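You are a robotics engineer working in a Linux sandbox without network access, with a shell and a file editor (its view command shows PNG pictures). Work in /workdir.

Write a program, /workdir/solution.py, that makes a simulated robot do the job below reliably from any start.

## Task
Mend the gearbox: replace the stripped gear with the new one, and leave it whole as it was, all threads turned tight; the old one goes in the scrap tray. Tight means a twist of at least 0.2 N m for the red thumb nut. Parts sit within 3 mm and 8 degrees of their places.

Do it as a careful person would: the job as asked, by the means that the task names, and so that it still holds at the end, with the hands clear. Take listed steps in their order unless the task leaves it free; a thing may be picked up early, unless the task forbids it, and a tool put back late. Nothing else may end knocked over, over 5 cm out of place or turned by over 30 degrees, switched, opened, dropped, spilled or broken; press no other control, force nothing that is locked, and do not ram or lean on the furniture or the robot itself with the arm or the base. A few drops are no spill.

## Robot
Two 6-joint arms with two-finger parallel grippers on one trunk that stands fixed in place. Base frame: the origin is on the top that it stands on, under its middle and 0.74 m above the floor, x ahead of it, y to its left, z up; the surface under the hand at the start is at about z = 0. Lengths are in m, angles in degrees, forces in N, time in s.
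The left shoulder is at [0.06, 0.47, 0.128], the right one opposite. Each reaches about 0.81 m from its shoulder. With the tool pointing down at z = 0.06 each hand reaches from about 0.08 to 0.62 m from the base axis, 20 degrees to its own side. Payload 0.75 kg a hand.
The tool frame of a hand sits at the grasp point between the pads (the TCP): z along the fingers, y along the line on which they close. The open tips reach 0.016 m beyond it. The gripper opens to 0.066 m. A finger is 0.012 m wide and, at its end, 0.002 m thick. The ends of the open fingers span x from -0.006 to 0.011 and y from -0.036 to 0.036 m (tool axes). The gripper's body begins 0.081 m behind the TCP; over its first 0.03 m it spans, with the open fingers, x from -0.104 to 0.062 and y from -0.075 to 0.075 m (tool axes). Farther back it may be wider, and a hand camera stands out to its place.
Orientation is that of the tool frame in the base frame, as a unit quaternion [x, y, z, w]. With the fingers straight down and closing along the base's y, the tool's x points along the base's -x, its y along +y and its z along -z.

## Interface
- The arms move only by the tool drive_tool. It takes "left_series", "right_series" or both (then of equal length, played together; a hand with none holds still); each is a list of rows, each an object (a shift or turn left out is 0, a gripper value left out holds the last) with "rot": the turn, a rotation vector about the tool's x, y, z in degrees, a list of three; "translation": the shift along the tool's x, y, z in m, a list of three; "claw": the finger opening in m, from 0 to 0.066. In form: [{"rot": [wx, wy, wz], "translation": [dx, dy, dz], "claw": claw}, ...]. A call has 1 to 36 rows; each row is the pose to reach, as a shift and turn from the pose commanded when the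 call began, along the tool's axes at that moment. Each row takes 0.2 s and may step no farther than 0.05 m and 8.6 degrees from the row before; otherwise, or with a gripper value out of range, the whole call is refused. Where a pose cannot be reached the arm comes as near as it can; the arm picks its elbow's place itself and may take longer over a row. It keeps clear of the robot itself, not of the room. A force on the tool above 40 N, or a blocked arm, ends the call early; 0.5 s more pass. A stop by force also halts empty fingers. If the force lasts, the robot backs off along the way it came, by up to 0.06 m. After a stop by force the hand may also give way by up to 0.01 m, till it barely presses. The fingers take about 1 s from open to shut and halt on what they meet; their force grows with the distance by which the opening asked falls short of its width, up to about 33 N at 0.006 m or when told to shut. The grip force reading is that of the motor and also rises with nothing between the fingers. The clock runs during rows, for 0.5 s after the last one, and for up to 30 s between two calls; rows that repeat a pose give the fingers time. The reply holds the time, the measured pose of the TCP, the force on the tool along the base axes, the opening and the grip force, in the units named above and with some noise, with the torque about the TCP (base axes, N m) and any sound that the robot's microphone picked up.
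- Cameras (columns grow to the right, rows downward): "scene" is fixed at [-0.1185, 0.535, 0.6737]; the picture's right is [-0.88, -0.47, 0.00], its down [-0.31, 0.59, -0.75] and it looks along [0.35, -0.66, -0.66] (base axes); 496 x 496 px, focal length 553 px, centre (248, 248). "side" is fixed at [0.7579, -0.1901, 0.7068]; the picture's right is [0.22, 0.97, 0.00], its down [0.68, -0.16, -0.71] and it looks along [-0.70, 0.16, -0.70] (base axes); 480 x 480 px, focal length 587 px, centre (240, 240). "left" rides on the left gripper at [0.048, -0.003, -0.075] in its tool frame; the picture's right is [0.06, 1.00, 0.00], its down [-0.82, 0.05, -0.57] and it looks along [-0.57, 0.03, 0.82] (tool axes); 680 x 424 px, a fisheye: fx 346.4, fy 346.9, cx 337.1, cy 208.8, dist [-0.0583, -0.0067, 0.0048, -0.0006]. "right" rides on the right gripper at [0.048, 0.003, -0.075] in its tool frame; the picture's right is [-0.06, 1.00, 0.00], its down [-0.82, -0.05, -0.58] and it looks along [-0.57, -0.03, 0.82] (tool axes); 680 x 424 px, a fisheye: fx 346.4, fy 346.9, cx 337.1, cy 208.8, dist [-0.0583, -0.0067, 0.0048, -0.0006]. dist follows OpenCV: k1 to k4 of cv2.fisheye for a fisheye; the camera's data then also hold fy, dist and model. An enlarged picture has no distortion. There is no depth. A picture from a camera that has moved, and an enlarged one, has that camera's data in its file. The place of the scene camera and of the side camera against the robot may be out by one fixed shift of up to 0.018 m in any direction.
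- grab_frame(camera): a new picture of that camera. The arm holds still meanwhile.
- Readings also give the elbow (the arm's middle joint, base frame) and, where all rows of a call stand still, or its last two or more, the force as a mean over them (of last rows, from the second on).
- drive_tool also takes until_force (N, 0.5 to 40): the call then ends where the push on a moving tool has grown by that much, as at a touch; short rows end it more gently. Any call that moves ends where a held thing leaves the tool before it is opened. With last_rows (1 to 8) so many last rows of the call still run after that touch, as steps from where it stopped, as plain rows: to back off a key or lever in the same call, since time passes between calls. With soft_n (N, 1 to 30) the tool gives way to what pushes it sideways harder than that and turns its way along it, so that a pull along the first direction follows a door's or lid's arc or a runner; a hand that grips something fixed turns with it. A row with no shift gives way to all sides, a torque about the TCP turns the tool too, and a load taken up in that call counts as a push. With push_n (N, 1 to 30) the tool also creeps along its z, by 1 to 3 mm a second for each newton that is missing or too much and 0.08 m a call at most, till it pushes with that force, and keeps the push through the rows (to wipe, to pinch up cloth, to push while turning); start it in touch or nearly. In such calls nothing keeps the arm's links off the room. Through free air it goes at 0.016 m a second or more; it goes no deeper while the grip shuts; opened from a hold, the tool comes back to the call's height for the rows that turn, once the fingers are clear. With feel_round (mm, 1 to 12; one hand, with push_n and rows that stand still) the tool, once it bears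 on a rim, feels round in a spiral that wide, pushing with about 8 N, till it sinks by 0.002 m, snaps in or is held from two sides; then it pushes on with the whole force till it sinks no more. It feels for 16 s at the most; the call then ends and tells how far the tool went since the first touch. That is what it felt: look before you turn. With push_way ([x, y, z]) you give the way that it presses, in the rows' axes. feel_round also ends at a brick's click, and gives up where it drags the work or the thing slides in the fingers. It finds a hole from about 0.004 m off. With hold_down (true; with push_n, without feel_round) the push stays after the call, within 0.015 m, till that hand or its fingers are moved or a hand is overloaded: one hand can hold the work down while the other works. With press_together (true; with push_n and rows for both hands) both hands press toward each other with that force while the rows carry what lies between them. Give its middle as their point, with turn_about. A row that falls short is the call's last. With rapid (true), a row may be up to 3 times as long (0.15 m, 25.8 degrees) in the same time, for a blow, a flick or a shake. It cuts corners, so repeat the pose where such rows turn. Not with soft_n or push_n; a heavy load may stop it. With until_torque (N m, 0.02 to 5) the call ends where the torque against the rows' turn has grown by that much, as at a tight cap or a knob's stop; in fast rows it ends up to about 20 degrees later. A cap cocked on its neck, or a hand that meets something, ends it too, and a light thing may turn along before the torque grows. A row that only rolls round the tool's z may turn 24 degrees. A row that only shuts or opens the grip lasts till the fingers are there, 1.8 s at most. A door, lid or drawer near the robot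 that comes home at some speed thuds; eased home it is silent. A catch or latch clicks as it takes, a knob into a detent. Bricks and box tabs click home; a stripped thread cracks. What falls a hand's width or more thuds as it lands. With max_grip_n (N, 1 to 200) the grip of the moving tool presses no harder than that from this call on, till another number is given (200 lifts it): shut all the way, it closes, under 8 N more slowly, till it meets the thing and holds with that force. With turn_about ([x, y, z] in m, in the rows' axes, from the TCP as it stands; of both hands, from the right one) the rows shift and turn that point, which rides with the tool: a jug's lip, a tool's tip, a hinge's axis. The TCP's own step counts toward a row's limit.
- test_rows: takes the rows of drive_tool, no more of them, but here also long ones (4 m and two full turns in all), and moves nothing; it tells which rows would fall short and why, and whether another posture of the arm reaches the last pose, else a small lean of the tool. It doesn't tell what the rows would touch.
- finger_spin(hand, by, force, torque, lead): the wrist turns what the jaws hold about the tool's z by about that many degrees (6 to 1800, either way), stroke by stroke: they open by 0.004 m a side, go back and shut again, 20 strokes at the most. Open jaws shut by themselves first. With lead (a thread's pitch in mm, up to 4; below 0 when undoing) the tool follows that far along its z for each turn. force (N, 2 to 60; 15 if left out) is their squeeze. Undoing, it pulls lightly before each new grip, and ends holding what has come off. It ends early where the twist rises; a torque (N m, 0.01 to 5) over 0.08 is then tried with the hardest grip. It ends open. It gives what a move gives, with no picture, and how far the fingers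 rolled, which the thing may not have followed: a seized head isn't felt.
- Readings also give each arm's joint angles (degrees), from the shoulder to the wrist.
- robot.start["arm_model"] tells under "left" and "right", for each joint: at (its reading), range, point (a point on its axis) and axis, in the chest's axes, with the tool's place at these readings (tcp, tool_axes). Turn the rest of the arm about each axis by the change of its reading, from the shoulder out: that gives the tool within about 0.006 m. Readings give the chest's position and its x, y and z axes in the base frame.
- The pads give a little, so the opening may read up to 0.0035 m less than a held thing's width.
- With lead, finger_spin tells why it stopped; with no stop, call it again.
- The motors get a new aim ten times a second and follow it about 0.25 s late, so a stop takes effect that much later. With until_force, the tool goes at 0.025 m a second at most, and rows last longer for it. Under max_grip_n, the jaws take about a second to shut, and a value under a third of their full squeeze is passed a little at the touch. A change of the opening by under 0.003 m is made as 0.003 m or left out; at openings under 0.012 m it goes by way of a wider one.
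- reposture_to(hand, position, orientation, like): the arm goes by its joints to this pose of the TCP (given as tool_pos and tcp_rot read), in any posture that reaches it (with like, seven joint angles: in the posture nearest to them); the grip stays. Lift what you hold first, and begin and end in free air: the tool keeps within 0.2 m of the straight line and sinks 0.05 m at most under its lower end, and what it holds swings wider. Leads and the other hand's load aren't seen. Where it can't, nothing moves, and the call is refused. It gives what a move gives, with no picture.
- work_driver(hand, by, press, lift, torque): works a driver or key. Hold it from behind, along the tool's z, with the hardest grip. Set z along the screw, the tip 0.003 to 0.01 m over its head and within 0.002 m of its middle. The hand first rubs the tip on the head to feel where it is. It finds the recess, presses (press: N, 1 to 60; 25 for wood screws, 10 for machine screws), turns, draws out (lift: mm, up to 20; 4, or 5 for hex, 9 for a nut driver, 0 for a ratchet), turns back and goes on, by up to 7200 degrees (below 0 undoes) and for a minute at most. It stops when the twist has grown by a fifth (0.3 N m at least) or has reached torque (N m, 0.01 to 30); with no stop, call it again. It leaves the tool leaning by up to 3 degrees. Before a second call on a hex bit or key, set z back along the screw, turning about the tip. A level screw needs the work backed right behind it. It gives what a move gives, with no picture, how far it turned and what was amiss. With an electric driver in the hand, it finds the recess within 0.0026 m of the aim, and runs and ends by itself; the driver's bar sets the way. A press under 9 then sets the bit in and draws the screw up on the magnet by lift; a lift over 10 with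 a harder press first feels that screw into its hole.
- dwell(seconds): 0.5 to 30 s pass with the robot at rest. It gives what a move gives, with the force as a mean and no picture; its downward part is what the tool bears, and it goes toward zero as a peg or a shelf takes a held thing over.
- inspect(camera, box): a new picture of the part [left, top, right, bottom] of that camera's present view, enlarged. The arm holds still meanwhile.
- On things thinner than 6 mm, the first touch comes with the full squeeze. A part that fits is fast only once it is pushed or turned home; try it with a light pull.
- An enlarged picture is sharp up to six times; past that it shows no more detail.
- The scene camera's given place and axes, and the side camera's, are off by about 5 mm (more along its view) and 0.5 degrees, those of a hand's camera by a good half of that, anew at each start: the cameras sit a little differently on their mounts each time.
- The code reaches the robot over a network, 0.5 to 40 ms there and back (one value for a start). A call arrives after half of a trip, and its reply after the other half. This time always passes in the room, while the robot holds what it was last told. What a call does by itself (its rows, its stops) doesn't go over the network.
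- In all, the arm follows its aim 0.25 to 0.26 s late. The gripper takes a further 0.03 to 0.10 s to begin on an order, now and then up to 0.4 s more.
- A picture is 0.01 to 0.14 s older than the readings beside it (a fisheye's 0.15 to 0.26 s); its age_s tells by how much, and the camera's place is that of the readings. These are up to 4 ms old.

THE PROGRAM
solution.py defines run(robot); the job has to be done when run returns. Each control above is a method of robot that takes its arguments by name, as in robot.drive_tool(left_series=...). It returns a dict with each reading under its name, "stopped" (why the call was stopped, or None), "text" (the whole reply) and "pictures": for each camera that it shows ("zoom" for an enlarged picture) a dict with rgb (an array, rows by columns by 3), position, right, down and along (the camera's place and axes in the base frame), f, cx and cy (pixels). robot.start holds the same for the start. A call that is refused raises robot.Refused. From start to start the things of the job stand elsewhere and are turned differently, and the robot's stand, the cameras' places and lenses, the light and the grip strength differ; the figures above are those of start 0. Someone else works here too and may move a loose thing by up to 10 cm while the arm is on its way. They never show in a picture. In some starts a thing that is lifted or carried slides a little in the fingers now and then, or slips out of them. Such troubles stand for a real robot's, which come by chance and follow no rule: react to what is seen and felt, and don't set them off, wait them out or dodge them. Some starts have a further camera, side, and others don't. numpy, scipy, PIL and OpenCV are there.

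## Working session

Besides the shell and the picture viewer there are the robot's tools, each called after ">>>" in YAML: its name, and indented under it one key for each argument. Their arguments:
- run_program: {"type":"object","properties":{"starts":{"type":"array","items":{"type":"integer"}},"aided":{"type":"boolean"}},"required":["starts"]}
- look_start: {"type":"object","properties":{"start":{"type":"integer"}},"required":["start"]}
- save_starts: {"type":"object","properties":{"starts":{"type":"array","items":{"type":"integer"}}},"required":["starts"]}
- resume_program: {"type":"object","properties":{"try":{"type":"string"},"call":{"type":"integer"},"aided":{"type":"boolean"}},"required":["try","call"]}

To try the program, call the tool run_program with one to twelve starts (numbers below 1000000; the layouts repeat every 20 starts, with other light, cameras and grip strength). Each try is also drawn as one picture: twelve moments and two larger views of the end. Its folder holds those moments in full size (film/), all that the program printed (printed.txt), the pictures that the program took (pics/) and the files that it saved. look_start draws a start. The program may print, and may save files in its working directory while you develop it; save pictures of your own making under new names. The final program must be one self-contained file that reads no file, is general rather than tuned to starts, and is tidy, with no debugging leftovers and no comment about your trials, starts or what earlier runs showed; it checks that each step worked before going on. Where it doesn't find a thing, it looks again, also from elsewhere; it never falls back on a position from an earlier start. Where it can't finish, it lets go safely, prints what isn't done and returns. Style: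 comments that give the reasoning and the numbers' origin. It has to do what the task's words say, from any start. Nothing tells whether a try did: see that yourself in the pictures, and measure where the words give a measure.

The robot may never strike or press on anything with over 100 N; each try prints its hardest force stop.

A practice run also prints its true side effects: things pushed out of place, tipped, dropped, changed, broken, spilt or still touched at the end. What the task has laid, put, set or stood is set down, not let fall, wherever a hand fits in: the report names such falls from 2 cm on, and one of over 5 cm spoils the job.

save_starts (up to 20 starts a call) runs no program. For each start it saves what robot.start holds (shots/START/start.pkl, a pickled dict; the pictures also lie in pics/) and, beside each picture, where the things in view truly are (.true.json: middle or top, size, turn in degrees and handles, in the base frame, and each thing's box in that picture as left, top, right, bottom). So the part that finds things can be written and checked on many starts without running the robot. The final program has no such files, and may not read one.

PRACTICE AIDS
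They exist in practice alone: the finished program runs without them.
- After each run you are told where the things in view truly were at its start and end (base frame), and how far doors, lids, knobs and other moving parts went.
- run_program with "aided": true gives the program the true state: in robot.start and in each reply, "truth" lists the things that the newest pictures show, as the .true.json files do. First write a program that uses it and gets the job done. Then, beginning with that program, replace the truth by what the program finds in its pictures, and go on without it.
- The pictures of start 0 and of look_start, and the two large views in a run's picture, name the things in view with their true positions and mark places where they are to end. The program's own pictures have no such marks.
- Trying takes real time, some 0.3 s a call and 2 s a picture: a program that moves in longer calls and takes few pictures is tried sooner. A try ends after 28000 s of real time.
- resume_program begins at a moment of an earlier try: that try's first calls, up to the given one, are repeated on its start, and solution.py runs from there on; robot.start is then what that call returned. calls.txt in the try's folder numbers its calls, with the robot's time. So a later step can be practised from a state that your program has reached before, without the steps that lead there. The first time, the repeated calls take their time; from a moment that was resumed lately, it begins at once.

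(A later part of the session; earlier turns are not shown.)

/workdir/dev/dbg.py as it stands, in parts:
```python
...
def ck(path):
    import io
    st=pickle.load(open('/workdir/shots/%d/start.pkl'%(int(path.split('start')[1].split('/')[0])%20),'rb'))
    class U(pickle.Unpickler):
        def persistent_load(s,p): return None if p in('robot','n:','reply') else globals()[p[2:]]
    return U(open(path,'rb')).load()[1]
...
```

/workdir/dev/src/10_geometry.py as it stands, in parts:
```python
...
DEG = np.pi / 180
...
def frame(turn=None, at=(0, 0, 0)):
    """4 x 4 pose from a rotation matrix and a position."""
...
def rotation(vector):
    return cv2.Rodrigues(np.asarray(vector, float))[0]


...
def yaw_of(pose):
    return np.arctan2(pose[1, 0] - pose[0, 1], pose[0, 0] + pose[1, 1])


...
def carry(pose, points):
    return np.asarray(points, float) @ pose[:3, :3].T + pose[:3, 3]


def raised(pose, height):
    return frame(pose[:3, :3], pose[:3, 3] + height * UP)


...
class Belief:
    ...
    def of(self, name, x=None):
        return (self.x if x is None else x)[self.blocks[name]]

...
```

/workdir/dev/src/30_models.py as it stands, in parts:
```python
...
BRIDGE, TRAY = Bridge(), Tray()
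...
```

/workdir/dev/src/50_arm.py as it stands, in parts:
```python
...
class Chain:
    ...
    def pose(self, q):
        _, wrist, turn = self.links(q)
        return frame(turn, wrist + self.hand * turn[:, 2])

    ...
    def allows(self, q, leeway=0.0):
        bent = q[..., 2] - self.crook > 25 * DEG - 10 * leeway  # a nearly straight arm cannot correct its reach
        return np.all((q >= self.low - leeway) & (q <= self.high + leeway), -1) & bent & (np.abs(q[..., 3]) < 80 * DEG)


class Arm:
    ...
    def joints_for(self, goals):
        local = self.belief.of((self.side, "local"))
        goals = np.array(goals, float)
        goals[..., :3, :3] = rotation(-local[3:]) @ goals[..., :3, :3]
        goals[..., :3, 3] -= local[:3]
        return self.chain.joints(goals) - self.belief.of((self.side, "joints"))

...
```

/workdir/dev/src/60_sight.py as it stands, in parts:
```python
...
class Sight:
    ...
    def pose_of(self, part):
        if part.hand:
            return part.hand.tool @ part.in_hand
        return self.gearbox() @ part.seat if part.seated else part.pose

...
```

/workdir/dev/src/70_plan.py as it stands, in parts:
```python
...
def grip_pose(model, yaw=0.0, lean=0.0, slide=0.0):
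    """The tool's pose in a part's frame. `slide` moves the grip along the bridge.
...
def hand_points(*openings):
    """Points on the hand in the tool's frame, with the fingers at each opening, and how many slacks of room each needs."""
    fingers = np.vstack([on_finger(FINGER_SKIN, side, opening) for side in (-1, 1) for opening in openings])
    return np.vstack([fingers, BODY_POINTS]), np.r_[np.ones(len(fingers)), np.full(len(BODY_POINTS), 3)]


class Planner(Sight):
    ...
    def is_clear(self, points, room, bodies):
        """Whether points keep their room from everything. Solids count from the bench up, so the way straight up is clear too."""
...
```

```bash
cd /workdir/dev; sed -n 260,480p src/80_job.py; cat full.py build.sh dbg.py plan.py hx.py
```

```text
            self.bad_spots.append(site[:2, 3])
            raise Trouble(f"the place for the {part.name} is taken")
        arm.line(over(site[2, 3] + 0.012), 0.01, touching=True, rest=0)
        self.check(arm)
        if self.lower(part, over, site[2, 3]) > site[2, 3] + 0.005:
            self.bad_spots.append(site[:2, 3])
            raise Trouble(f"something is under the {part.name}")
        self.let_go(part, False)
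        part.pose[2, 3] = site[2, 3]
        pose = self.sight_part(self.look(arm), part)
        if pose is None:
            self.mislay(part)
        part.pose = pose

    def put_on(self, part):
        """Threads the held part onto its shaft or studs and leads it down to its seat."""
        arm, model = part.hand, part.model
        site = self.choose_site(part, self.seat_sites(part))
        if site is None:
            self.set_down(part, self.parking_sites)
            raise Trouble(f"the {part.name} needs another grip")
        local = inverse(self.gearbox()) @ site
        over = lambda height: self.gearbox() @ raised(local, height - local[2, 3]) @ inverse(part.in_hand)
        self.travel(arm, over(model.pin_top + 0.012))
        for _ in range(5):
            view = self.look(arm)
            if view.load_seen:
                arm.line(over(model.pin_top + 0.003), 0.005)
                arm.settle(over(model.pin_top + 0.003), 0.0007)
                self.check(arm)
                # The chamfers lead the part in from about 2.5 mm off. If it stands on the pin's end, it stays high.
                arm.line(over(model.pin_top - 0.003 - 2 * arm.give()), 0.002, touching=True)
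                self.check(arm)
                say("   caught", mm(self.pose_of(part)[2, 3] - model.pin_top), arm.force, view.gearbox_seen)  # DEV
                if self.pose_of(part)[2, 3] < model.pin_top - 0.0035:
                    break
            arm.line(over(model.pin_top + 0.008), 0.004)
        else:
            self.set_down(part, self.parking_sites)
            raise Trouble(f"the {part.name} does not go on")
        bottom = THREAD_START if model is NUT else local[2, 3]
        if self.lower(part, over, bottom) > bottom + 0.008:
            self.bad_poses.append(arm.tool)
            arm.line(over(model.pin_top + 0.008), 0.004, touching=True)
            raise Trouble(f"the {part.name} sticks on its way down")
        self.let_go(part, True)
        pose = self.sight_part(self.look(arm), part, 0.002, 0.008)
        if pose is None:
            self.mislay(part)
        if pose[2, 3] > bottom + 0.003:
            raise Trouble(f"the {part.name} is not down on its seat")

    def bring(self, part, goals):
        """Takes a part from wherever it is and puts it on one of the goals."""
        if goals == self.tray_sites and self.tray.pose is None:
            self.search(self.tray)
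        if self.pose_of(part) is None:
            self.search(part)
            if part.seated and goals == self.seat_sites:
                return
        if not part.hand:
            self.take(part, goals)
        if goals == self.seat_sites:
            self.put_on(part)
        else:
            self.set_down(part, goals)

    # ------------------------------------------------------------ the thumb nuts

    def straddle(self, nut):
        """Brings the open fingers round a nut. Gives the arm, its poses through a stroke, and the nut's height."""
        arm, tools = self.choose_strokes(nut)
        planned, middle = self.gearbox(), len(tools) // 2
        self.travel(arm, raised(tools[middle], 0.03), NUT.across + SPARE_OPENING)
        pose = self.sight_part(self.look(arm), nut, 0.002, 0.008)
        if pose is None:
            self.mislay(nut)
        tools = self.gearbox() @ inverse(planned) @ tools
        arm.line(raised(tools[middle], 0.02), 0.01)
        arm.settle(raised(tools[middle], 0.02), 0.0012)
        arm.line(tools[middle], 0.005)
        arm.settle(tools[middle])
        self.check(arm)
        self.belief.loosen("case", [0.0005, 0.0005, 0.2 * DEG])  # the twist will shift the case between its blocks
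        return arm, tools, pose[2, 3]

    def swing(self, arm, tools, holding):
        """Turns the hand about the stud through these poses, holding the nut or open, and checks that it stayed on it."""
        width = NUT.across + SPARE_OPENING * (not holding)
        claw = None if abs(arm.width - width) < 0.004 else 0 if holding else width
        path = arm.joints_for(tools)
        if tilt_of(tools[0] @ frame(hand_turn(0))) < 1.5 * DEG:
            # An upright hand only rolls, which may go three times as fast. Open, it first makes good what the thread has dragged it.
            stand = (arm.q if holding or norm(gap(tools[-1], arm.tool)[:3]) < 0.0015 else path[-1])[:5]
            path = [np.r_[stand, roll] for roll in (arm.q[5], path[-1, 5])]
        arm.follow(path, touching=holding, rest=int(not holding), claw=claw)
        if not holding and norm(gap(tools[-1], arm.tool)[:3]) > 0.003:
            arm.settle(tools[-1], 0.0015, 3)
        self.check(arm)
        if abs(arm.width - width) > 0.003 or norm(gap(tools[-1], arm.tool)[:3]) > 0.006:
            self.leave_nut(arm)
            raise Trouble("the fingers came off the nut")

    def leave_nut(self, arm):
        arm.grip(NUT.across + SPARE_OPENING)
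        arm.line(raised(arm.tool, 0.03), 0.008, touching=True)

    def take_off(self, nut):
        if nut.seated:
            arm, tools, _ = self.straddle(nut)
            self.swing(arm, tools[len(tools) // 2::-1], False)
            # Off the thread a nut just spins, so spare turns do no harm.
            for _ in range(int(np.ceil((THREAD_TURNS + 0.8) * len(TURNS) / (len(tools) - 1)))):
                self.swing(arm, tools[1:], True)
                self.swing(arm, tools[-2::-1], False)
            self.leave_nut(arm)
            pose = self.sight_part(self.look(arm), nut, 0.002, 0.008)
            if pose is not None and pose[2, 3] < THREAD_START - 0.003:
                raise Trouble(f"the {nut.name} has not come up its thread")
        self.bring(nut, self.parking_sites)

    def fasten(self, nut):
        free = 0
        if not nut.seated:
            self.bring(nut, self.seat_sites)
            free = THREAD_TURNS - 0.7
        arm, tools, _ = self.straddle(nut)
        self.swing(arm, tools[len(tools) // 2:], False)
        tight = self.screw_down(arm, tools[::-1], free)
        self.leave_nut(arm)
        pose = self.sight_part(self.look(arm), nut, 0.002, 0.008)
        if not tight or pose is None or pose[2, 3] > BRIDGE_TOP + 0.003:
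            raise Trouble(f"the {nut.name} is not tight on the bridge")

    def screw_down(self, arm, tools, free):
        """Turns the nut stroke by stroke, the first `free` turns without a pause. Says whether it got tight."""
        # What the reading shows with the nut running free; a lean brings more joints' friction into it.
        friction = 0.05 + 0.22 * np.sin(tilt_of(tools[0] @ frame(hand_turn(0))))
        last, at, turned, twists = len(tools) - 1, 0, 0, [0]
        while turned < (THREAD_TURNS + 2) * len(TURNS):
            if at == last:
                self.swing(arm, tools[-2::-1], False)
                at = 0
            # On the bridge the twist grows by 0.011 N m a degree: 22 degrees at a time cannot overshoot, and 7.5 find the mark.
            steps = min(last if turned + last <= free * len(TURNS) else 3 if twists[-1] < 0.1 else 1, last - at)
            self.swing(arm, tools[at + 1:at + 1 + steps], True)
            at, turned = at + steps, turned + steps
            twists.append(arm.torque[2] - friction)
            say("   twist", turned * 7.5, round(twists[-1], 2), mm(arm.width), mm(gap(arm.tool, tools[at])[:3]))  # DEV
            # Either the mark is reached, or the pads slip short of it but above what is asked.
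            if twists[-1] > TIGHT and twists[-2] > 0.1 or len(twists) > 8 and np.median(twists[-8:]) > 0.24:
                return True
        return False

    # ------------------------------------------------------------ the whole

    def withdraw(self):
        for arm in self.arms:
            self.rest(arm)

    def plan_steps(self):
        """The job as (description, action, arguments). The gears overlap, so they come off from the top and go back from the bottom."""
        stack = [self.bridge, self.output, self.middle]
        return [("find the gearbox", self.survey, ())] \
            + [(f"take the {nut.name} off", self.take_off, (nut,)) for nut in self.nuts] \
            + [(f"take the {part.name} off", self.bring, (part, self.parking_sites)) for part in stack] \
            + [("put the stripped gear in the scrap tray", self.bring, (self.old, self.tray_sites))] \
            + [(f"put the {part.name} on", self.bring, (part, self.seat_sites)) for part in [self.new] + stack[::-1]] \
            + [(f"screw the {nut.name} tight", self.fasten, (nut,)) for nut in self.nuts] \
            + [("draw the hands clear", self.withdraw, ())]

    def persist(self, action, arguments=()):
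        """Runs an action, and takes it up again from wherever a mishap leaves it. Says whether it got done."""
        for _ in range(TRIES):
            try:
                action(*arguments)
                self.bad_poses.clear()
                return True
            except (Trouble, self.robot.Refused) as trouble:
                print(f"Trouble: {trouble}.")
        return False

    def mend(self):
        while self.steps and self.persist(*self.steps[0][1:]):
            self.steps.pop(0)
            self.stage()  # DEV

    def free_hands(self):
        for part in self.parts:
            if part.hand:
                self.set_down(part, self.parking_sites)

    def lay_down(self, part):
        """The last resort for a held part: straight down, 6 mm at a time, until it bears on something."""
        arm, before = part.hand, np.inf
        while before - arm.tool[2, 3] > 0.002:
            before = arm.tool[2, 3]
            arm.line(raised(arm.tool, -0.006), touching=True)
        self.let_go(part, False)

    def give_up(self):
        if not self.persist(self.free_hands):
            for part in self.parts:
                if part.hand:
                    self.persist(self.lay_down, (part,))
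        self.persist(self.withdraw)
        print("Not done: " + "; ".join(step[0] for step in self.steps[:-1] or self.steps) + ".")


def run(robot):
    mender = Mender(robot)
    mender.mend()
    if mender.steps:
        mender.give_up()
    else:
        print("The gearbox has its new gear and is shut tight; the stripped gear is in the scrap tray.")
import sys, traceback, builtins
STOP=globals().get('STOP',0)
def run(robot):
    log=open('log.txt','w',buffering=1)
    if BLOB: robot,M=restore(robot,BLOB)
    else: robot=Counted(robot); M=Mender(robot)
    def say(*a): builtins.print('[%d %.0f]'%(robot.n,robot.clock),*a,file=log)
    def shout(*a): say(*a); builtins.print('[%d]'%robot.n,*a)
    globals()['say']=say; globals()['print']=lambda *a: None if a[0].startswith('Trouble') else say(*a)
    views=[]
    def flush(keep=0):
        while len(views)>keep:
            n,v=views.pop(0); cv2.imwrite('v%03d.jpg'%n,draw(v,1.0))
            builtins.print('     v%03d'%n,v.arm.side,[(round(float(f.share),2),f.met) for f in v.fits],file=log)
    pic=Arm.picture
    def picture(a):
        flush(4 if len(M.steps)==14 else 0); v=pic(a); views.append((robot.n,v)); return v
    Arm.picture=picture
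    for name in ('take','set_down','put_on','straddle','search'):
        def wrap(name,f):
            def g(s,part,*a,**k):
                flush(); say(name,part.name,part.hand and part.hand.side); return f(s,part,*a,**k)
            g.__name__=name; return g
        setattr(Mender,name,wrap(name,getattr(Mender,name)))
    init=Trouble.__init__
    def tinit(s,m): shout('TROUBLE',m); Exception.__init__(s,m)
    Trouble.__init__=tinit
    class Stop(Exception): pass
    def stage(s):
        flush(); checkpoint(robot,'%02d'%(14-len(s.steps)),s)
        if 14-len(s.steps)==STOP: raise Stop()
    Mender.stage=stage
    t0=time.process_time()
    try:
        M.mend(); builtins.print('DONE' if not M.steps else 'GAVE UP '+M.steps[0][0])
        if M.steps: checkpoint(robot,'end',M); M.give_up()
    except Stop: pass
    except Exception: shout(traceback.format_exc()[-700:]); checkpoint(robot,'end',M)
    flush(); builtins.print('cpu',round(time.process_time()-t0))
    pickle.dump(LOG,open('moves.pkl','wb'))
    g=M.ground; cv2.imwrite('map.png',np.dstack([g.heights*900,g.ever_bare*150,g.now_bare*60])[::-1,::-1].astype('uint8'))
#!/bin/bash
# build.sh [experiment.py [checkpoint.pkl]]: sources + experiment -> solution.py
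cd /workdir; cat dev/src/*.py > solution.py
if [ -n "$1" ]; then cat dev/hx.py >> solution.py
 if [ -n "$2" ]; then python3 -c "import base64,zlib,sys;print('BLOB=%r'%base64.b64encode(zlib.compress(open('$2','rb').read())).decode())" >> solution.py; else echo "BLOB=None" >> solution.py; fi
 cat $1 >> solution.py; fi
python3 -m py_compile solution.py && rm -rf __pycache__
import json,glob,pickle,sys,time
def _src(*names):
    import glob
    return ''.join(open(f).read() for f in sorted(glob.glob('/workdir/dev/src/*.py')) if not names or any(n in f for n in names))
exec(_src())
np.set_printoptions(precision=4,suppress=True,linewidth=200)
def load(f):
    f=f[:-4] if f.endswith('.png') else f
    d=json.load(open(f+'.json')); d['rgb']=cv2.imread(f+'.png')[:,:,::-1].copy(); return d
def draw(view,fit,scale=2,crop=None,gamma=0.7):
    im=(255*(np.clip(view.rgb[:,:,::-1],0,255)/255)**gamma).astype('uint8'); im[view.free==0]//=2
    im=cv2.resize(im,None,fx=scale,fy=scale,interpolation=cv2.INTER_CUBIC)
    for f in (fit if isinstance(fit,list) else [fit]):
        if f is None or not hasattr(f,'debug'): continue
        for a,v,s,m in zip(*f.debug):
            if s: cv2.circle(im,tuple(((a+.5)*scale*16-8).astype(int)),16,(0,255,0) if v and abs(m)<1.0 else (0,160,255) if v else (0,0,255),-1,cv2.LINE_AA,4)
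    if crop: im=im[max(0,int(crop[1]*scale)):int(crop[3]*scale),max(0,int(crop[0]*scale)):int(crop[2]*scale)]
    return np.ascontiguousarray(im)
def montage(ims,cols,out='/tmp/m.png',labels=None):
    h=max(i.shape[0] for i in ims); w=max(i.shape[1] for i in ims)
    ims=[np.pad(i,((0,h-i.shape[0]),(0,w-i.shape[1]),(0,0))) for i in ims]
    for i,l in zip(ims,labels or []): cv2.putText(i,str(l),(5,15),0,0.5,(0,255,255),1)
    while len(ims)%cols: ims.append(ims[0]*0)
    cv2.imwrite(out,np.vstack([np.hstack(ims[i:i+cols]) for i in range(0,len(ims),cols)]))
def ck(path):
    import io
    st=pickle.load(open('/workdir/shots/%d/start.pkl'%(int(path.split('start')[1].split('/')[0])%20),'rb'))
    class U(pickle.Unpickler):
        def persistent_load(s,p): return None if p in('robot','n:','reply') else globals()[p[2:]]
    return U(open(path,'rb')).load()[1]
def moves(d):
    L=pickle.load(open(d+'/moves.pkl','rb'))
    ns=[int(l.split()[0]) for l in open(d+'/calls.txt') if 'drive_tool' in l][-len(L):]
    return dict(zip(ns,L))
def say(*a): print(*a)
def mm(v): return (np.asarray(v)*1e3).round(1)
def picfile(d,n):
    vs=sorted(int(f[-7:-4]) for f in glob.glob(d+'/v*.jpg'))
    ps=sorted((f for f in glob.glob(d+'/pics/*.png') if '/000_' not in f),key=lambda f:int(f.split('/')[-1].split('_')[0]))
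    return ps[len(ps)-len(vs)+vs.index(n)]
exec(open('/workdir/dev/dbg.py').read())
def lean(t): return round(np.degrees(np.arccos(-t[2,2])))
def sim(path):
    M=ck(path); out=[]
    for a in M.arms: a.chain.high[2]=Chain.ELBOW_LIMIT; a.width=0.04
    def move(part,goals):
        t=time.time(); plan=M.choose_grip(part,goals(part))
        if not plan: out.append(part.name+':NOGRIP'); raise Trouble('x')
        arm,tool=plan; pose=M.pose_of(part)
        try: M.way_to(arm,raised(tool,M.clear_height(part)),0.04)
        except Trouble: out.append('NOWAY1')
        arm.q=arm.joints_for(raised(tool,0.03)); part.in_hand=inverse(tool)@pose; part.hand=arm; part.seated=False
        site=M.choose_site(part,goals(part))
        if site is None: out.append(part.name+':NOSITE'); raise Trouble('x')
        t2=site@inverse(part.in_hand)
        try: M.way_to(arm,raised(t2,0.055),None)
        except Trouble: out.append('NOWAY2')
        arm.q=arm.joints_for(raised(t2,0.03)); part.hand=None; part.seated=goals==M.seat_sites; part.pose=flat(*site[:3,3],yaw_of(site))
        out.append(f'{part.name[:3]}{arm.side[0]}{lean(tool)}'+('(%.0fs)'%(time.time()-t) if time.time()-t>2 else ''))
    try:
        for n in M.nuts:
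            a,T=M.choose_strokes(n); out.append(f'S{a.side[0]}{lean(T[0])}/{(len(T)-1)*7.5:.0f}'); move(n,M.parking_sites)
        for p in (M.bridge,M.output,M.middle): move(p,M.parking_sites)
        move(M.old,M.tray_sites)
        for p in (M.new,M.middle,M.output,M.bridge,*M.nuts): move(p,M.seat_sites)
    except Trouble as t: out.append('FAIL '+str(t))
    print(path.split('/')[1],' '.join(out),flush=True)
for p in sys.argv[1:]: sim(p)


# ---- dev helpers (never in the final program)
import pickle, base64, time, zlib
np.set_printoptions(precision=3,suppress=True,linewidth=200)
class Counted:
    def __init__(s,robot,n=0): s.__dict__.update(r=robot,n=n,start=robot.start,Refused=robot.Refused,truth=robot.start.get('truth',[]),clock=0)
    def __getattr__(s,name):
        f=getattr(s.r,name)
        def g(**k):
            out=f(**k); s.n+=1
            if out.get('truth') and out.get('pictures'): s.truth=out['truth']
            s.clock=out.get('clock',s.clock)
            return out
        return g
class _P(pickle.Pickler):
    def persistent_id(s,o):
        if isinstance(o,Counted): return 'robot'
        if isinstance(o,type) and o.__name__ in globals() and globals()[o.__name__] is o and o.__module__==Counted.__module__: return 'c:'+o.__name__
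        for n in ('GEAR','NUT','BRIDGE','TRAY','is_pale','is_black','is_brown','is_red','is_blue'):
            if o is globals()[n]: return 'c:'+n
        if isinstance(o,View): return 'n:'
        if isinstance(o,dict) and 'pictures' in o and 'text' in o: return 'reply'
def checkpoint(robot,name,state):
    with open('ck_%s.pkl'%name,'wb') as f: _P(f).dump((robot.n,state))
    print('CK',name,'call',robot.n,'t',robot.clock)
def restore(robot,blob):
    import io
    c=Counted(robot)
    class U(pickle.Unpickler):
        def persistent_load(s,p): return c if p=='robot' else robot.start if p=='reply' else None if p=='n:' else globals()[p[2:]]
    n,state=U(io.BytesIO(zlib.decompress(base64.b64decode(blob)))).load()
    c.n=n
    return c,state
def tr(robot,*names):
    return [(t['name'][:6],t['centre'],t['yaw'],t['tilt']) for t in robot.truth if any(n in t['name'] for n in names) and 'centre' in t]

def fresh(robot,n):
    c=Counted(robot,n); c.start={**pickle.loads(zlib.decompress(base64.b64decode(BLOB))),**c.dwell(seconds=.5)}; return c
def draw(view,scale=1.5):
    im=(255*(np.clip(view.rgb[:,:,::-1],0,255)/255)**.7).astype('uint8'); im[view.free==0]//=2
    im=cv2.resize(im,None,fx=scale,fy=scale,interpolation=cv2.INTER_CUBIC)
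    for f in view.fits:
        if not hasattr(f,'debug'): continue
        for a,v,s,m in zip(*f.debug):
            if s: cv2.circle(im,tuple(((a+.5)*scale*16-8).astype(int)),16,(0,255,0) if v and abs(m)<1.0 else (0,160,255) if v else (0,0,255),-1,cv2.LINE_AA,4)
    return im
def mm(v): return (np.asarray(v)*1e3).round(1)
```

```bash
cd /workdir; ls runs/033_start32 | head -60; cat runs/033_start32/log.txt | grep -v "twist\|  v[0-9]" | tail -40; cat dev/mont.py; python3 dev/mont.py 3 620 shots/12/pics/000_scene.png runs/033_start32/map.png $(ls shots/12/pics/*side.png 2>/dev/null); cat shots/12/pics/000_scene.true.json | head -c 2500
```

```text
calls.txt
ck_01.pkl
ck_02.pkl
ck_03.pkl
ck_end.pkl
film
film.png
log.txt
map.png
moves.pkl
pics
printed.txt
solution.py
v005.jpg
v008.jpg
v011.jpg
v015.jpg
v018.jpg
v021.jpg
v025.jpg
v028.jpg
v032.jpg
v036.jpg
v039.jpg
v042.jpg
v045.jpg
v122.jpg
v126.jpg
v138.jpg
v145.jpg
v150.jpg
v201.jpg
v204.jpg
v213.jpg
v220.jpg
[122 333]       on pin [ 0.  -0.2  6.7]
[122 333] take first nut None
[126 345]    part first nut 0.98 [ 0.1 -0.1  6.2] z 80.2
[126 345]       on pin [ 0.1 -0.1  6.2]
[134 357] set_down first nut left
[138 362]    load first nut 0.93 [0.2 0.9 0.1] tilt 0.7 w 26.2 1
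[141 368]    lowered 0.2 [ 2.8  3.9 16. ]
[145 372]    part first nut 0.97 [-0.1 -0.4  0.3] z 0.3
[145 372] CK 02 call 145 t 371.8
[145 372] straddle second nut None
[150 384]    part second nut 0.84 [-0.5  0.2  0.6] z 74.6
[150 384]       on pin [-0.4  0.1  0.1]
[201 594]    part second nut 0.98 [0.  0.  5.8] z 79.8
[201 594]       on pin [0.  0.  5.7]
[201 594] take second nut None
[204 599]    part second nut 0.84 [-0.5  0.3  6.3] z 80.3
[204 599]       on pin [-0.2  0.3  5.4]
[209 607] set_down second nut right
[213 614]    load second nut 0.93 [-0.1 -0.6 -0.3] tilt 0.4 w 25.8 1
[216 618]    lowered 0.3 [-1.1 -2.3 14.2]
[220 623]    part second nut 0.94 [-0.1  0.2  0.8] z 0.8
[220 623] CK 03 call 220 t 622.7
[220 623] take bridge None
[220 623] TROUBLE no hand can take the bridge
[220 623] take bridge None
[220 623] TROUBLE no hand can take the bridge
[220 623] take bridge None
[220 623] TROUBLE no hand can take the bridge
[220 623] take bridge None
[220 623] TROUBLE no hand can take the bridge
[220 623] take bridge None
[220 623] TROUBLE no hand can take the bridge
[220 623] take bridge None
[220 623] TROUBLE no hand can take the bridge
[220 623] take bridge None
[220 623] TROUBLE no hand can take the bridge
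[220 623] take bridge None
[220 623] TROUBLE no hand can take the bridge
[220 623] CK end call 220 t 622.7
[222 639] Not done: take the bridge off; take the output gear off; take the middle gear off; put the stripped gear in the scrap tray; put the new gear on; put the middle gear on; put the output gear on; put the bridge on; screw the first nut tight; screw the second nut tight.
import cv2,sys,numpy as np
# usage: mont.py cols width files...
cols=int(sys.argv[1]); w=int(sys.argv[2]); fs=sys.argv[3:]
ims=[]
for f in fs:
    i=cv2.imread(f); i=cv2.resize(i,(w,int(round(w*i.shape[0]/i.shape[1]))),interpolation=cv2.INTER_AREA)
    cv2.putText(i,f.split('/')[-1][:-4],(5,15),0,0.5,(0,255,255),1); ims.append(i)
h=max(i.shape[0] for i in ims)
ims=[np.pad(i,((0,h-i.shape[0]),(0,0),(0,0))) for i in ims]
while len(ims)%cols: ims.append(ims[0]*0)
cv2.imwrite('/tmp/m.png',np.vstack([np.hstack(ims[i:i+cols]) for i in range(0,len(ims),cols)]))
{"time_s": 0.0, "things": [{"name": "new gear", "centre": [0.12, -0.255, 0.011], "size": [0.05, 0.05, 0.022], "yaw": 164.0, "tilt": 0, "foot_top_z": [0.0, 0.022], "box": [295, 389, 326, 420]}, {"name": "middle gear", "centre": [0.1, -0.102, 0.042], "size": [0.05, 0.05, 0.022], "yaw": -90.0, "tilt": 0, "foot_top_z": [0.031, 0.053], "box": [221, 345, 238, 367]}, {"name": "output gear", "centre": [0.1, -0.138, 0.053], "size": [0.05, 0.05, 0.022], "yaw": -90.0, "tilt": 0, "foot_top_z": [0.042, 0.064], "box": [236, 349, 261, 376]}, {"name": "bearing bridge", "centre": [0.1, -0.1, 0.07], "size": [0.196, 0.03, 0.009], "yaw": -90.0, "tilt": 0, "foot_top_z": [0.065, 0.074], "box": [191, 312, 282, 380]}, {"name": "red thumb nut", "centre": [0.1, -0.016, 0.081], "size": [0.028, 0.028, 0.015], "yaw": -90.0, "tilt": 0, "foot_top_z": [0.074, 0.089], "box": [192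, 304, 208, 320]}, {"name": "red thumb nut", "centre": [0.1, -0.184, 0.081], "size": [0.028, 0.028, 0.015], "yaw": -90.0, "tilt": 0, "foot_top_z": [0.074, 0.089], "box": [264, 357, 281, 374]}, {"name": "stripped gear", "centre": [0.1, -0.066, 0.031], "size": [0.05, 0.05, 0.022], "yaw": -90.0, "tilt": 0, "foot_top_z": [0.02, 0.042], "box": [208, 336, 224, 359]}, {"name": "scrap tray", "top": [0.182, 0.135, 0.004], "size": [0.118, 0.098], "yaw": -96.0}, {"name": "parts bin", "centre": [0.35, 0.45, 0.043], "size": [0.14, 0.19, 0.085], "yaw": -92.0, "tilt": 0, "foot_top_z": [0.0, 0.085], "box": [87, 117, 184, 203]}, {"name": "limit switch", "centre": [0.422, 0.405, 0.013], "size": [0.028, 0.016, 0.018], "yaw": -89.0, "tilt": 0, "foot_top_z": [0.004, 0.022]}, {"name": "limit switch", "centre": [0.334, 0.409, 0.013], "size": [0.028, 0.016, 0.018], "yaw": -94.0, "tilt": 0, "foot_top_z": [0.004, 0.022]}, {"name": "limit switch", "centre": [0.278, 0.495, 0.013], "size": [0.028, 0.016, 0.018], "yaw": -90.0, "tilt": 0, "foot_top_z": [0.004, 0.022], "box": [98, 168, 110, 179]}, {"name": "limit switch", "centre": [0.275, 0.41, 0.013], "size": [0.028, 0.016, 0.018], "yaw": -93.0, "tilt": 0, "foot_top_z": [0.004, 0.022]}, {"name": "leaflet", "centre": [0.36, -0.117, 0.133], "size": [0.42, 0.193, 0.265], "yaw": -91.0, "tilt": 0, "foot_top_z": [0.0, 0.265], "box": [219, 125, 465, 372]}, {"name": "hex bolt", "centre": [0.337, -0.616, 0.009], "size": [0.046, 0.015, 0.013], "yaw": -90.0, "tilt": 4, "foot_top_z": [0.001, 0.017]}, {"name": "hex bolt", "centre": [0.36, -0.616, 0.009], "size": [0.046, 0.015, 0.013], "yaw": -86.0, "tilt":
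```

View /tmp/m.png

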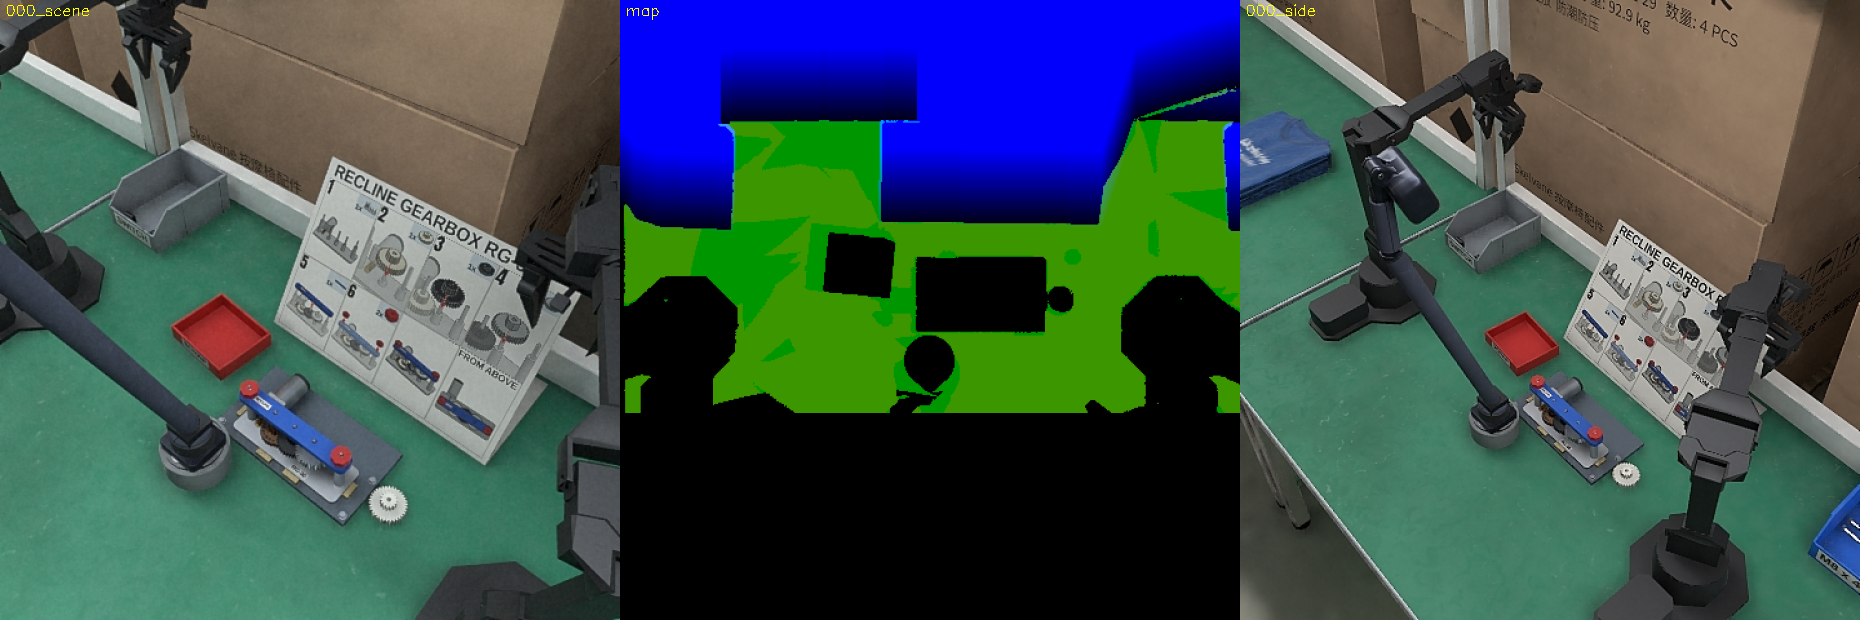

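```bash
cd /workdir; cat > /tmp/a.py <<'E'
exec(open('/workdir/dev/dbg.py').read())
M=ck('runs/033_start32/ck_03.pkl')
part=M.bridge; pose=M.pose_of(part); print(pose[:3,3], np.degrees(yaw_of(pose)))
arm=M.arms[1]
print(np.degrees(M.belief.of(('right','joints'))), arm.chain.hand, np.degrees(arm.chain.low), np.degrees(arm.chain.high))
pts,sh=hand_points(0.030,0.042)
bodies=M.bodies(part)
def clearance(tool):
    for s in (0.004,0.003,0.002,0.0015,0.001,0.0005,0):
        if M.is_clear(carry(tool,pts),s*sh,bodies): return s*1e3
    return -1
for yaw in (-90,90):
  for slide in (-0.07,-0.06,-0.05,-0.04,-0.02,0):
    for lean in np.arange(-60,61,5):
        g=grip_pose(BRIDGE,yaw*DEG,lean*DEG,slide)
        tool=pose@frame(rotation([0,3*DEG,0]))@g
        q=np.degrees(arm.joints_for(tool))
        if q[0]<77: print(yaw,slide,lean,q.round(1),clearance(tool), arm.chain.allows(arm.joints_for(raised(tool,0.045))))
E
python3 /tmp/a.py
```

```text
[ 0.0997 -0.1001  0.065 ] -0.14524894901177168
[ 0.3978  0.2345 -0.4566 -1.3327  0.4363  0.3948] 0.19970721068604405 [-171. -100.    6. -171.   15. -171.] [ 75.  66. 148. 171. 122. 171.]
-90 -0.07 20 [ 76.9 -15.6 139.1  12.6  37.9 159.8] 4.0 False
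-90 -0.07 25 [ 76.  -18.  142.9  16.8  32.1 155.4] 4.0 False
-90 -0.07 30 [ 75.  -20.1 146.6  23.2  26.4 148.7] 4.0 False
-90 -0.07 35 [ 73.9 -21.8 150.3  33.7  20.9 137.8] 4.0 True
-90 -0.07 40 [ 72.7 -23.  154.   51.7  16.4 119.3] 4.0 False
-90 -0.07 45 [ 71.5 -23.5 157.6  80.1  14.5  90.3] 4.0 False
-90 -0.07 50 [ 70.1 -23.  161.1 110.   17.1  59.6] 4.0 False
-90 -0.07 55 [ 68.7 -21.4 164.3 130.   23.6  38.4] 3.0 False
-90 -0.07 60 [ 67.3 -18.2 167.3 141.6  32.8  25.4] -1 False
-90 -0.06 25 [ 76.6 -16.1 141.1  16.5  31.7 156.2] 4.0 False
-90 -0.06 30 [ 75.7 -18.1 144.9  22.8  25.8 149.6] 4.0 False
-90 -0.06 35 [ 74.7 -19.7 148.7  33.4  20.2 138.7] 4.0 True
-90 -0.06 40 [ 73.7 -20.8 152.4  52.2  15.5 119.5] 4.0 True
-90 -0.06 45 [ 72.6 -21.2 156.   82.6  13.7  88.5] 4.0 False
-90 -0.06 50 [ 71.4 -20.7 159.4 113.8  16.5  56.6] 4.0 False
-90 -0.06 55 [ 70.2 -19.1 162.7 133.5  23.3  35.9] 3.0 False
-90 -0.06 60 [ 69.  -16.1 165.6 144.4  32.6  23.7] -1 False
-90 -0.05 30 [ 76.3 -16.1 143.2  22.4  25.4 150.4] 4.0 False
-90 -0.05 35 [ 75.5 -17.7 147.   33.   19.6 139.5] 4.0 False
-90 -0.05 40 [ 74.5 -18.7 150.7  52.4  14.8 119.7] 4.0 True
-90 -0.05 45 [ 73.5 -19.1 154.3  84.8  12.9  86.9] 4.0 False
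-90 -0.05 50 [ 72.5 -18.6 157.7 117.   16.   54. ] 4.0 False
-90 -0.05 55 [ 71.5 -17.  161.  136.4  23.   33.9] 3.0 False
-90 -0.05 60 [ 70.5 -14.1 163.9 146.9  32.3  22.3] -1 False
-90 -0.04 30 [ 76.9 -14.2 141.4  22.   25.1 151.3] 4.0 False
-90 -0.04 35 [ 76.1 -15.7 145.2  32.6  19.1 140.5] 4.0 False
-90 -0.04 40 [ 75.3 -16.7 149.   52.5  14.1 120.2] 4.0 False
-90 -0.04 45 [ 74.4 -17.  152.6  86.6  12.3  85.7] 4.0 True
-90 -0.04 50 [ 73.5 -16.5 156.  119.8  15.6  51.9] 4.0 False
-90 -0.04 55 [ 72.6 -15.  159.2 138.8  22.8  32.2] 4.0 False
-90 -0.04 60 [ 71.7 -12.2 162.2 148.9  32.1  21.2] 1.5 False
-90 -0.02 40 [ 76.6 -12.8 145.4  51.9  13.2 121.7] 4.0 False
-90 -0.02 45 [ 75.9 -13.1 149.1  89.   11.2  84.3] 4.0 False
-90 -0.02 50 [ 75.2 -12.7 152.5 124.1  14.8  48.8] 4.0 False
-90 -0.02 55 [ 74.5 -11.2 155.7 142.6  22.2  29.7] 4.0 False
-90 -0.02 60 [ 73.8  -8.7 158.5 152.   31.4  19.6] 2.0 False
-90 0 50 [ 76.5  -9.1 148.8 126.8  14.1  47. ] 4.0 False
-90 0 55 [ 76.   -7.8 152.  145.3  21.5  28.2] 4.0 False
-90 0 60 [ 75.5  -5.5 154.8 154.3  30.6  18.6] 2.0 False
90 -0.07 -60 [  67.8  -19.7  166.2  139.6   30.6 -151.7] 0.0 False
90 -0.07 -55 [  69.3  -22.3  163.1  126.9   22.  -137.8] 4.0 False
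90 -0.07 -50 [  70.6  -23.4  159.7  105.4   16.3 -115.2] 4.0 False
90 -0.07 -45 [ 72.  -23.4 156.2  75.1  14.5 -84.3] 4.0 False
90 -0.07 -40 [ 73.2 -22.7 152.6  48.5  16.9 -57.1] 4.0 True
90 -0.07 -35 [ 74.4 -21.3 148.9  32.   21.5 -40.1] 4.0 True
90 -0.07 -30 [ 75.4 -19.4 145.1  22.3  26.9 -30.1] 4.0 False
90 -0.07 -25 [ 76.4 -17.1 141.4  16.3  32.6 -23.8] 4.0 False
90 -0.06 -60 [  69.4  -17.5  164.5  142.6   30.4 -153.7] 1.0 False
90 -0.06 -55 [  70.6  -20.   161.4  130.5   21.7 -140.4] 4.0 False
90 -0.06 -50 [  71.8  -21.1  158.1  109.1   15.6 -118.2] 4.0 False
90 -0.06 -45 [ 73.  -21.2 154.6  77.2  13.6 -85.7] 4.0 False
90 -0.06 -40 [ 74.1 -20.5 150.9  48.8  16.  -56.7] 4.0 True
90 -0.06 -35 [ 75.1 -19.2 147.2  31.7  20.8 -39.3] 4.0 False
90 -0.06 -30 [ 76.1 -17.4 143.4  22.   26.4 -29.2] 4.0 False
90 -0.06 -25 [ 77.  -15.2 139.6  16.   32.3 -23. ] 4.0 False
90 -0.05 -60 [  70.8  -15.5  162.8  145.1   30.2 -155.2] 1.5 False
90 -0.05 -55 [  71.9  -17.8  159.8  133.5   21.4 -142.7] 4.0 False
90 -0.05 -50 [  72.9  -19.   156.4  112.3   15.1 -120.7] 4.0 False
90 -0.05 -45 [ 73.9 -19.1 152.9  79.   12.9 -86.9] 4.0 True
90 -0.05 -40 [ 74.9 -18.4 149.2  48.9  15.3 -56.3] 4.0 True
90 -0.05 -35 [ 75.8 -17.2 145.5  31.3  20.3 -38.4] 4.0 False
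90 -0.05 -30 [ 76.7 -15.4 141.7  21.6  26.1 -28.4] 4.0 False
90 -0.04 -60 [  72.   -13.5  161.1  147.2   30.  -156.5] 3.0 False
90 -0.04 -55 [  72.9  -15.8  158.   136.1   21.2 -144.5] 4.0 False
90 -0.04 -50 [  73.8  -16.9  154.7  115.    14.7 -122.9] 4.0 False
90 -0.04 -45 [ 74.7 -17.  151.2  80.5  12.2 -87.8] 4.0 True
90 -0.04 -40 [ 75.6 -16.4 147.5  48.7  14.7 -55.7] 4.0 False
90 -0.04 -35 [ 76.4 -15.2 143.7  30.8  19.8 -37.4] 4.0 False
90 -0.02 -60 [  74.1   -9.9  157.5  150.5   29.4 -158.4] 4.0 False
90 -0.02 -55 [  74.7  -12.   154.5  140.    20.6 -147.3] 4.0 False
90 -0.02 -50 [  75.4  -13.   151.2  119.2   13.8 -126. ] 4.0 False
90 -0.02 -45 [ 76.1 -13.2 147.7  82.3  11.2 -88.6] 4.0 False
90 -0.02 -40 [ 76.9 -12.6 144.   47.9  13.8 -53.9] 4.0 False
90 0 -60 [  75.7   -6.6  153.8  152.9   28.7 -159.6] 1.0 False
90 0 -55 [  76.2   -8.4  150.8  142.8   19.9 -149. ] 0.5 False
90 0 -50 [  76.7   -9.4  147.5  121.8   13.1 -127.7] 2.0 False
```

```bash
cd /workdir; grep -h "TROUBLE\|load bridge\|DONE\|GAVE" runs/031_start32/log.txt runs/032_start32/log.txt | head -40; echo; for d in runs/03[013]_*; do echo $d $(grep "load bridge" $d/log.txt | awk '{for(i=1;i<=NF;i++) if($i=="tilt") printf "%s ",$(i+1)}'); done; ls runs | grep "start12\|start32"; cat runs/032_start32/log.txt | head -30
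```

```text
[239 662]    load bridge 0.87 [ 0.3 -0.8  0.1] tilt 0.2 w 29.3
[240 664] TROUBLE the right hand could not reach
[245 670]    load bridge 0.95 [-0.7 -0.4  1. ] tilt 0.2 w 29.3
[246 672] TROUBLE the right hand could not reach
[251 678]    load bridge 0.94 [-0.4  0.   0.4] tilt 0.6 w 29.3
[252 680] TROUBLE the right hand could not reach
[257 686]    load bridge 0.97 [-0.3 -0.   0.3] tilt 0.7 w 29.3
[258 688] TROUBLE the right hand could not reach
[263 694]    load bridge 0.94 [-0.2  0.   0.2] tilt 0.4 w 29.3
[264 696] TROUBLE the right hand could not reach
[269 702]    load bridge 0.94 [-0.2 -0.   0.2] tilt 0.4 w 29.3
[270 704] TROUBLE the right hand could not reach
[275 710]    load bridge 0.95 [-0.  -0.   0.1] tilt 0.2 w 29.3
[276 712] TROUBLE the right hand could not reach
[281 718]    load bridge 0.92 [-0.   0.   0.1] tilt 0.1 w 29.3
[282 720] TROUBLE the right hand could not reach

runs/030_start21 0.1
runs/030_start22 0.1 0.3
runs/030_start23 0.2 0.3
runs/030_start24 0.1 0.4
runs/030_start27
runs/030_start28 0.3 0.1
runs/031_start21 0.1 0.4
runs/031_start27 0.0 0.1
runs/031_start29 0.1 0.2
runs/031_start30 0.3 0.2
runs/031_start31 0.2 0.4
runs/031_start32 0.2 0.2 0.6 0.7 0.4 0.4 0.2 0.1
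runs/031_start35 0.1 0.2
runs/031_start36 0.4 0.3
runs/033_start20 0.1 0.3
runs/033_start25 0.2 0.2
runs/033_start26 0.2 0.4
runs/033_start32
runs/033_start33 0.5 0.5
runs/033_start34 1.0 0.4
runs/033_start37 0.1 0.3
runs/033_start38 0.1
runs/033_start39 0.2 0.1
runs/033_start41 0.3 0.3
003_start12
014_start12
015_start12
024_start12
025_start12
027_start12
029_start12
031_start32
032_start32
033_start32grep: runs/032_start32/log.txt: No such file or directory
cat: runs/032_start32/log.txt: No such file or directory
```

```bash
cd /workdir; grep -l "would meet" runs/*/printed.txt runs/*/log.txt 2>/dev/null | head; grep -l test_rows dev/*.py; cat dev/e13.py | head -50
```

```text
runs/013_start0/printed.txt
runs/015_start12/printed.txt
runs/032_start32/printed.txt
runs/028_start0/log.txt
runs/029_start12/log.txt
dev/e12.py
dev/e13.py
dev/e3.py
def run(robot):
    f=open('log.txt','w')
    def show(r): print(r['text'][:700].replace('\n',' | '),'STOPPED',r['stopped'],[k for k in r],file=f)
    print(robot.start['right_joint angles'],robot.start['right_tool_pos'],file=f)
    show(robot.test_rows(right_series=[{"translation":[0,0,0.012]}]))
    show(robot.drive_tool(right_series=[{"translation":[0,0,0.004*k]} for k in (1,2,3,3)]))
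```

```bash
cd /workdir; cat runs/032_start32/printed.txt | head -c 3500; echo ------; head -c 3000 runs/029_start12/log.txt; echo; cat dev/e12.py
```

```text
0.19910573959350586 {'stopped': None, 'text': 'every row is in reach', 'every row is in reach': ''}
0.19841694831848145 {'stopped': None, 'text': "right hand would fall short: row 2 (row 2: the arm would meet the robot's body; short by 0.011 m and 0.0 degrees; no clear posture reaches the last pose from here; it does with the tool turned by [-13.0, -5.0, -6.0] degrees about the base axes)", 'right hand would fall short': "row 2 (row 2: the arm would meet the robot's body; short by 0.011 m and 0.0 degrees; no clear posture reaches the last pose from here; it does with the tool turned by [-13.0, -5.0, -6.0] degrees about the base axes)"}
[63.2, -20.2, 0.0, 151.1, -39.7, 58.7, -62.2] [0.039, -0.513, 0.43]
clock: 663.1
left_tool_pos: [0.2526, 0.4362, 0.2609]
left_tcp_rot: [-0.017, 1.0, -0.025, 0.0]
left_force: [-0.2, 0.3, 0.0]
left_torque: [-0.01, 0.04, -0.02]
left_width: 0.0381
left_gripper_force: 0.2
left_joint angles: [7.1, -30.8, 0.0, 112.4, 2.8, 98.2, 9.4]
left_elbow: [-0.042, 0.4829, 0.416]
right_tool_pos: [0.235, -0.3657, 0.0343]
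right_tcp_rot: [0.925, -0.251, 0.275, 0.076]
right_force: [-0.2, 1.3, 4.6]
right_torque: [-0.14, 0.07, -0.13]
right_width: 0.0293
right_gripper_force: 32.8
right_joint angles: [63.2, -13.2, 0.0, 154.0, -44.5, 51.3, -54.2]
right_elbow: [0.0549, -0.479, 0.4339]
right hand out of reach, approached as far as the arm can: row 2 (row 2: the arm would meet the robot's body; short by 0.011 m and 0.0 degrees)
right joints allow a turn about the tool's z of: [0.0, -30.0]
chest position: [-0.0001, 0.0001, 0.128]
chest axes: [[1.0, 0.0, 0.0], [0.0, 1.0, 0.0], [0.0, 0.0, 1.0]]
------
[71.6, -26.3, 0.0, 154.8, 15.7, 56.0, 63.5] [0.0632, -0.3196, 0.0424]
right hand would fall short: row 1 (row 1: the arm would meet the robot's body; short by 0.007 m and 0.0 degrees; no clear posture reaches the last pose from here; it does with the tool turned by [-15.0, 0.0, 3.0] degrees about the base axes) STOPPED None ['stopped', 'text', 'right hand would fall short', 'pictures']
clock: 818.1 | left_tool_pos: [0.2554, 0.4349, 0.2614] | left_tcp_rot: [-0.011, 1.0, -0.025, 0.008] | left_force: [-0.2, -0.2, -0.4] | left_torque: [0.02, -0.02, 0.01] | left_width: 0.0661 | left_gripper_force: 0.2 | left_joint angles: [7.4, -30.9, 0.0, 112.2, 2.8, 97.4, 9.0] | left_elbow: [-0.042, 0.483, 0.4161] | right_tool_pos: [0.0637, -0.3174, 0.0409] | right_tcp_rot: [0.011, 0.994, 0.013, -0.112] | right_force: [1.4, -1.4, 4.4] | right_torque: [-0.23, 0.03, 0.11] | right_width: 0.0308 | right_gripper_force: 0.1 | right_joint angles: [71.8, -26.3, 0.0, 155.0, 15.8, 54.8, 63.5] | right_elbow: [0.0348, -0.545, 0.4231] | right hand out of reach, approached as far as the arm can: row 3 (row 3: the arm would meet the robot's STOPPED None ['stopped', 'text', 'clock', 'left_tool_pos', 'left_tcp_rot', 'left_force', 'left_torque',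 'left_width', 'left_gripper_force', 'left_joint angles', 'left_elbow', 'right_tool_pos', 'right_tcp_rot', 'right_force', 'right_torque', 'right_width', 'right_gripper_force', 'right_joint angles', 'right_elbow', 'right hand out of reach, approached as far as the arm can', "right joints allow a turn about the tool's z of", 'chest position', 'chest axes', 'pictures']

def run(robot):
    robot=Counted(robot); M=Mender(robot); arm=M.arms[1]; f=open('log.txt','w')
    M.rest(M.arms[0]); M.cross(arm,frame(hand_turn(0),(0.2,-0.3,0.25)),0.031,0.22)
    def test(T):
        s=inverse(arm.chain.pose(arm.aim))@T
        return robot.test_rows(right_series=[{"translation":s[:3,3].tolist(),"rot":np.degrees(rotvec(s)).tolist()}])
    r=test(frame(hand_turn(0,14*DEG),(0.062,-0.319,0.028))); print({k:v for k,v in r.items() if k!='truth'},file=f)
    r=test(frame(hand_turn(0),(0.2,-0.3,0.028))); print({k:v for k,v in r.items() if k!='truth'},file=f); good=r['text']
    for az in (60,):
      for z in (0.02,0.12):
        for lean in (0,20):
          row=[]
          for yaw in range(-135,181,45):
            a,b=0.08,0.28
            for _ in range(6):
                d=(a+b)/2; T=frame(hand_turn((az+yaw)*DEG,lean*DEG),np.r_[arm.chain.shoulder[:2]+d*radial(np.array([az*DEG]))[0,:2],z])
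                t=test(T)['text']
                if t[:25]==good[:25]: b=d
                else: a=d; why=t
            T=frame(hand_turn((az+yaw)*DEG,lean*DEG),np.r_[arm.chain.shoulder[:2]+b*radial(np.array([az*DEG]))[0,:2],z])
            print(az,z,lean,yaw,round(b,3),(arm.chain.joints(T)/DEG).round(),why[:110],file=f)
```

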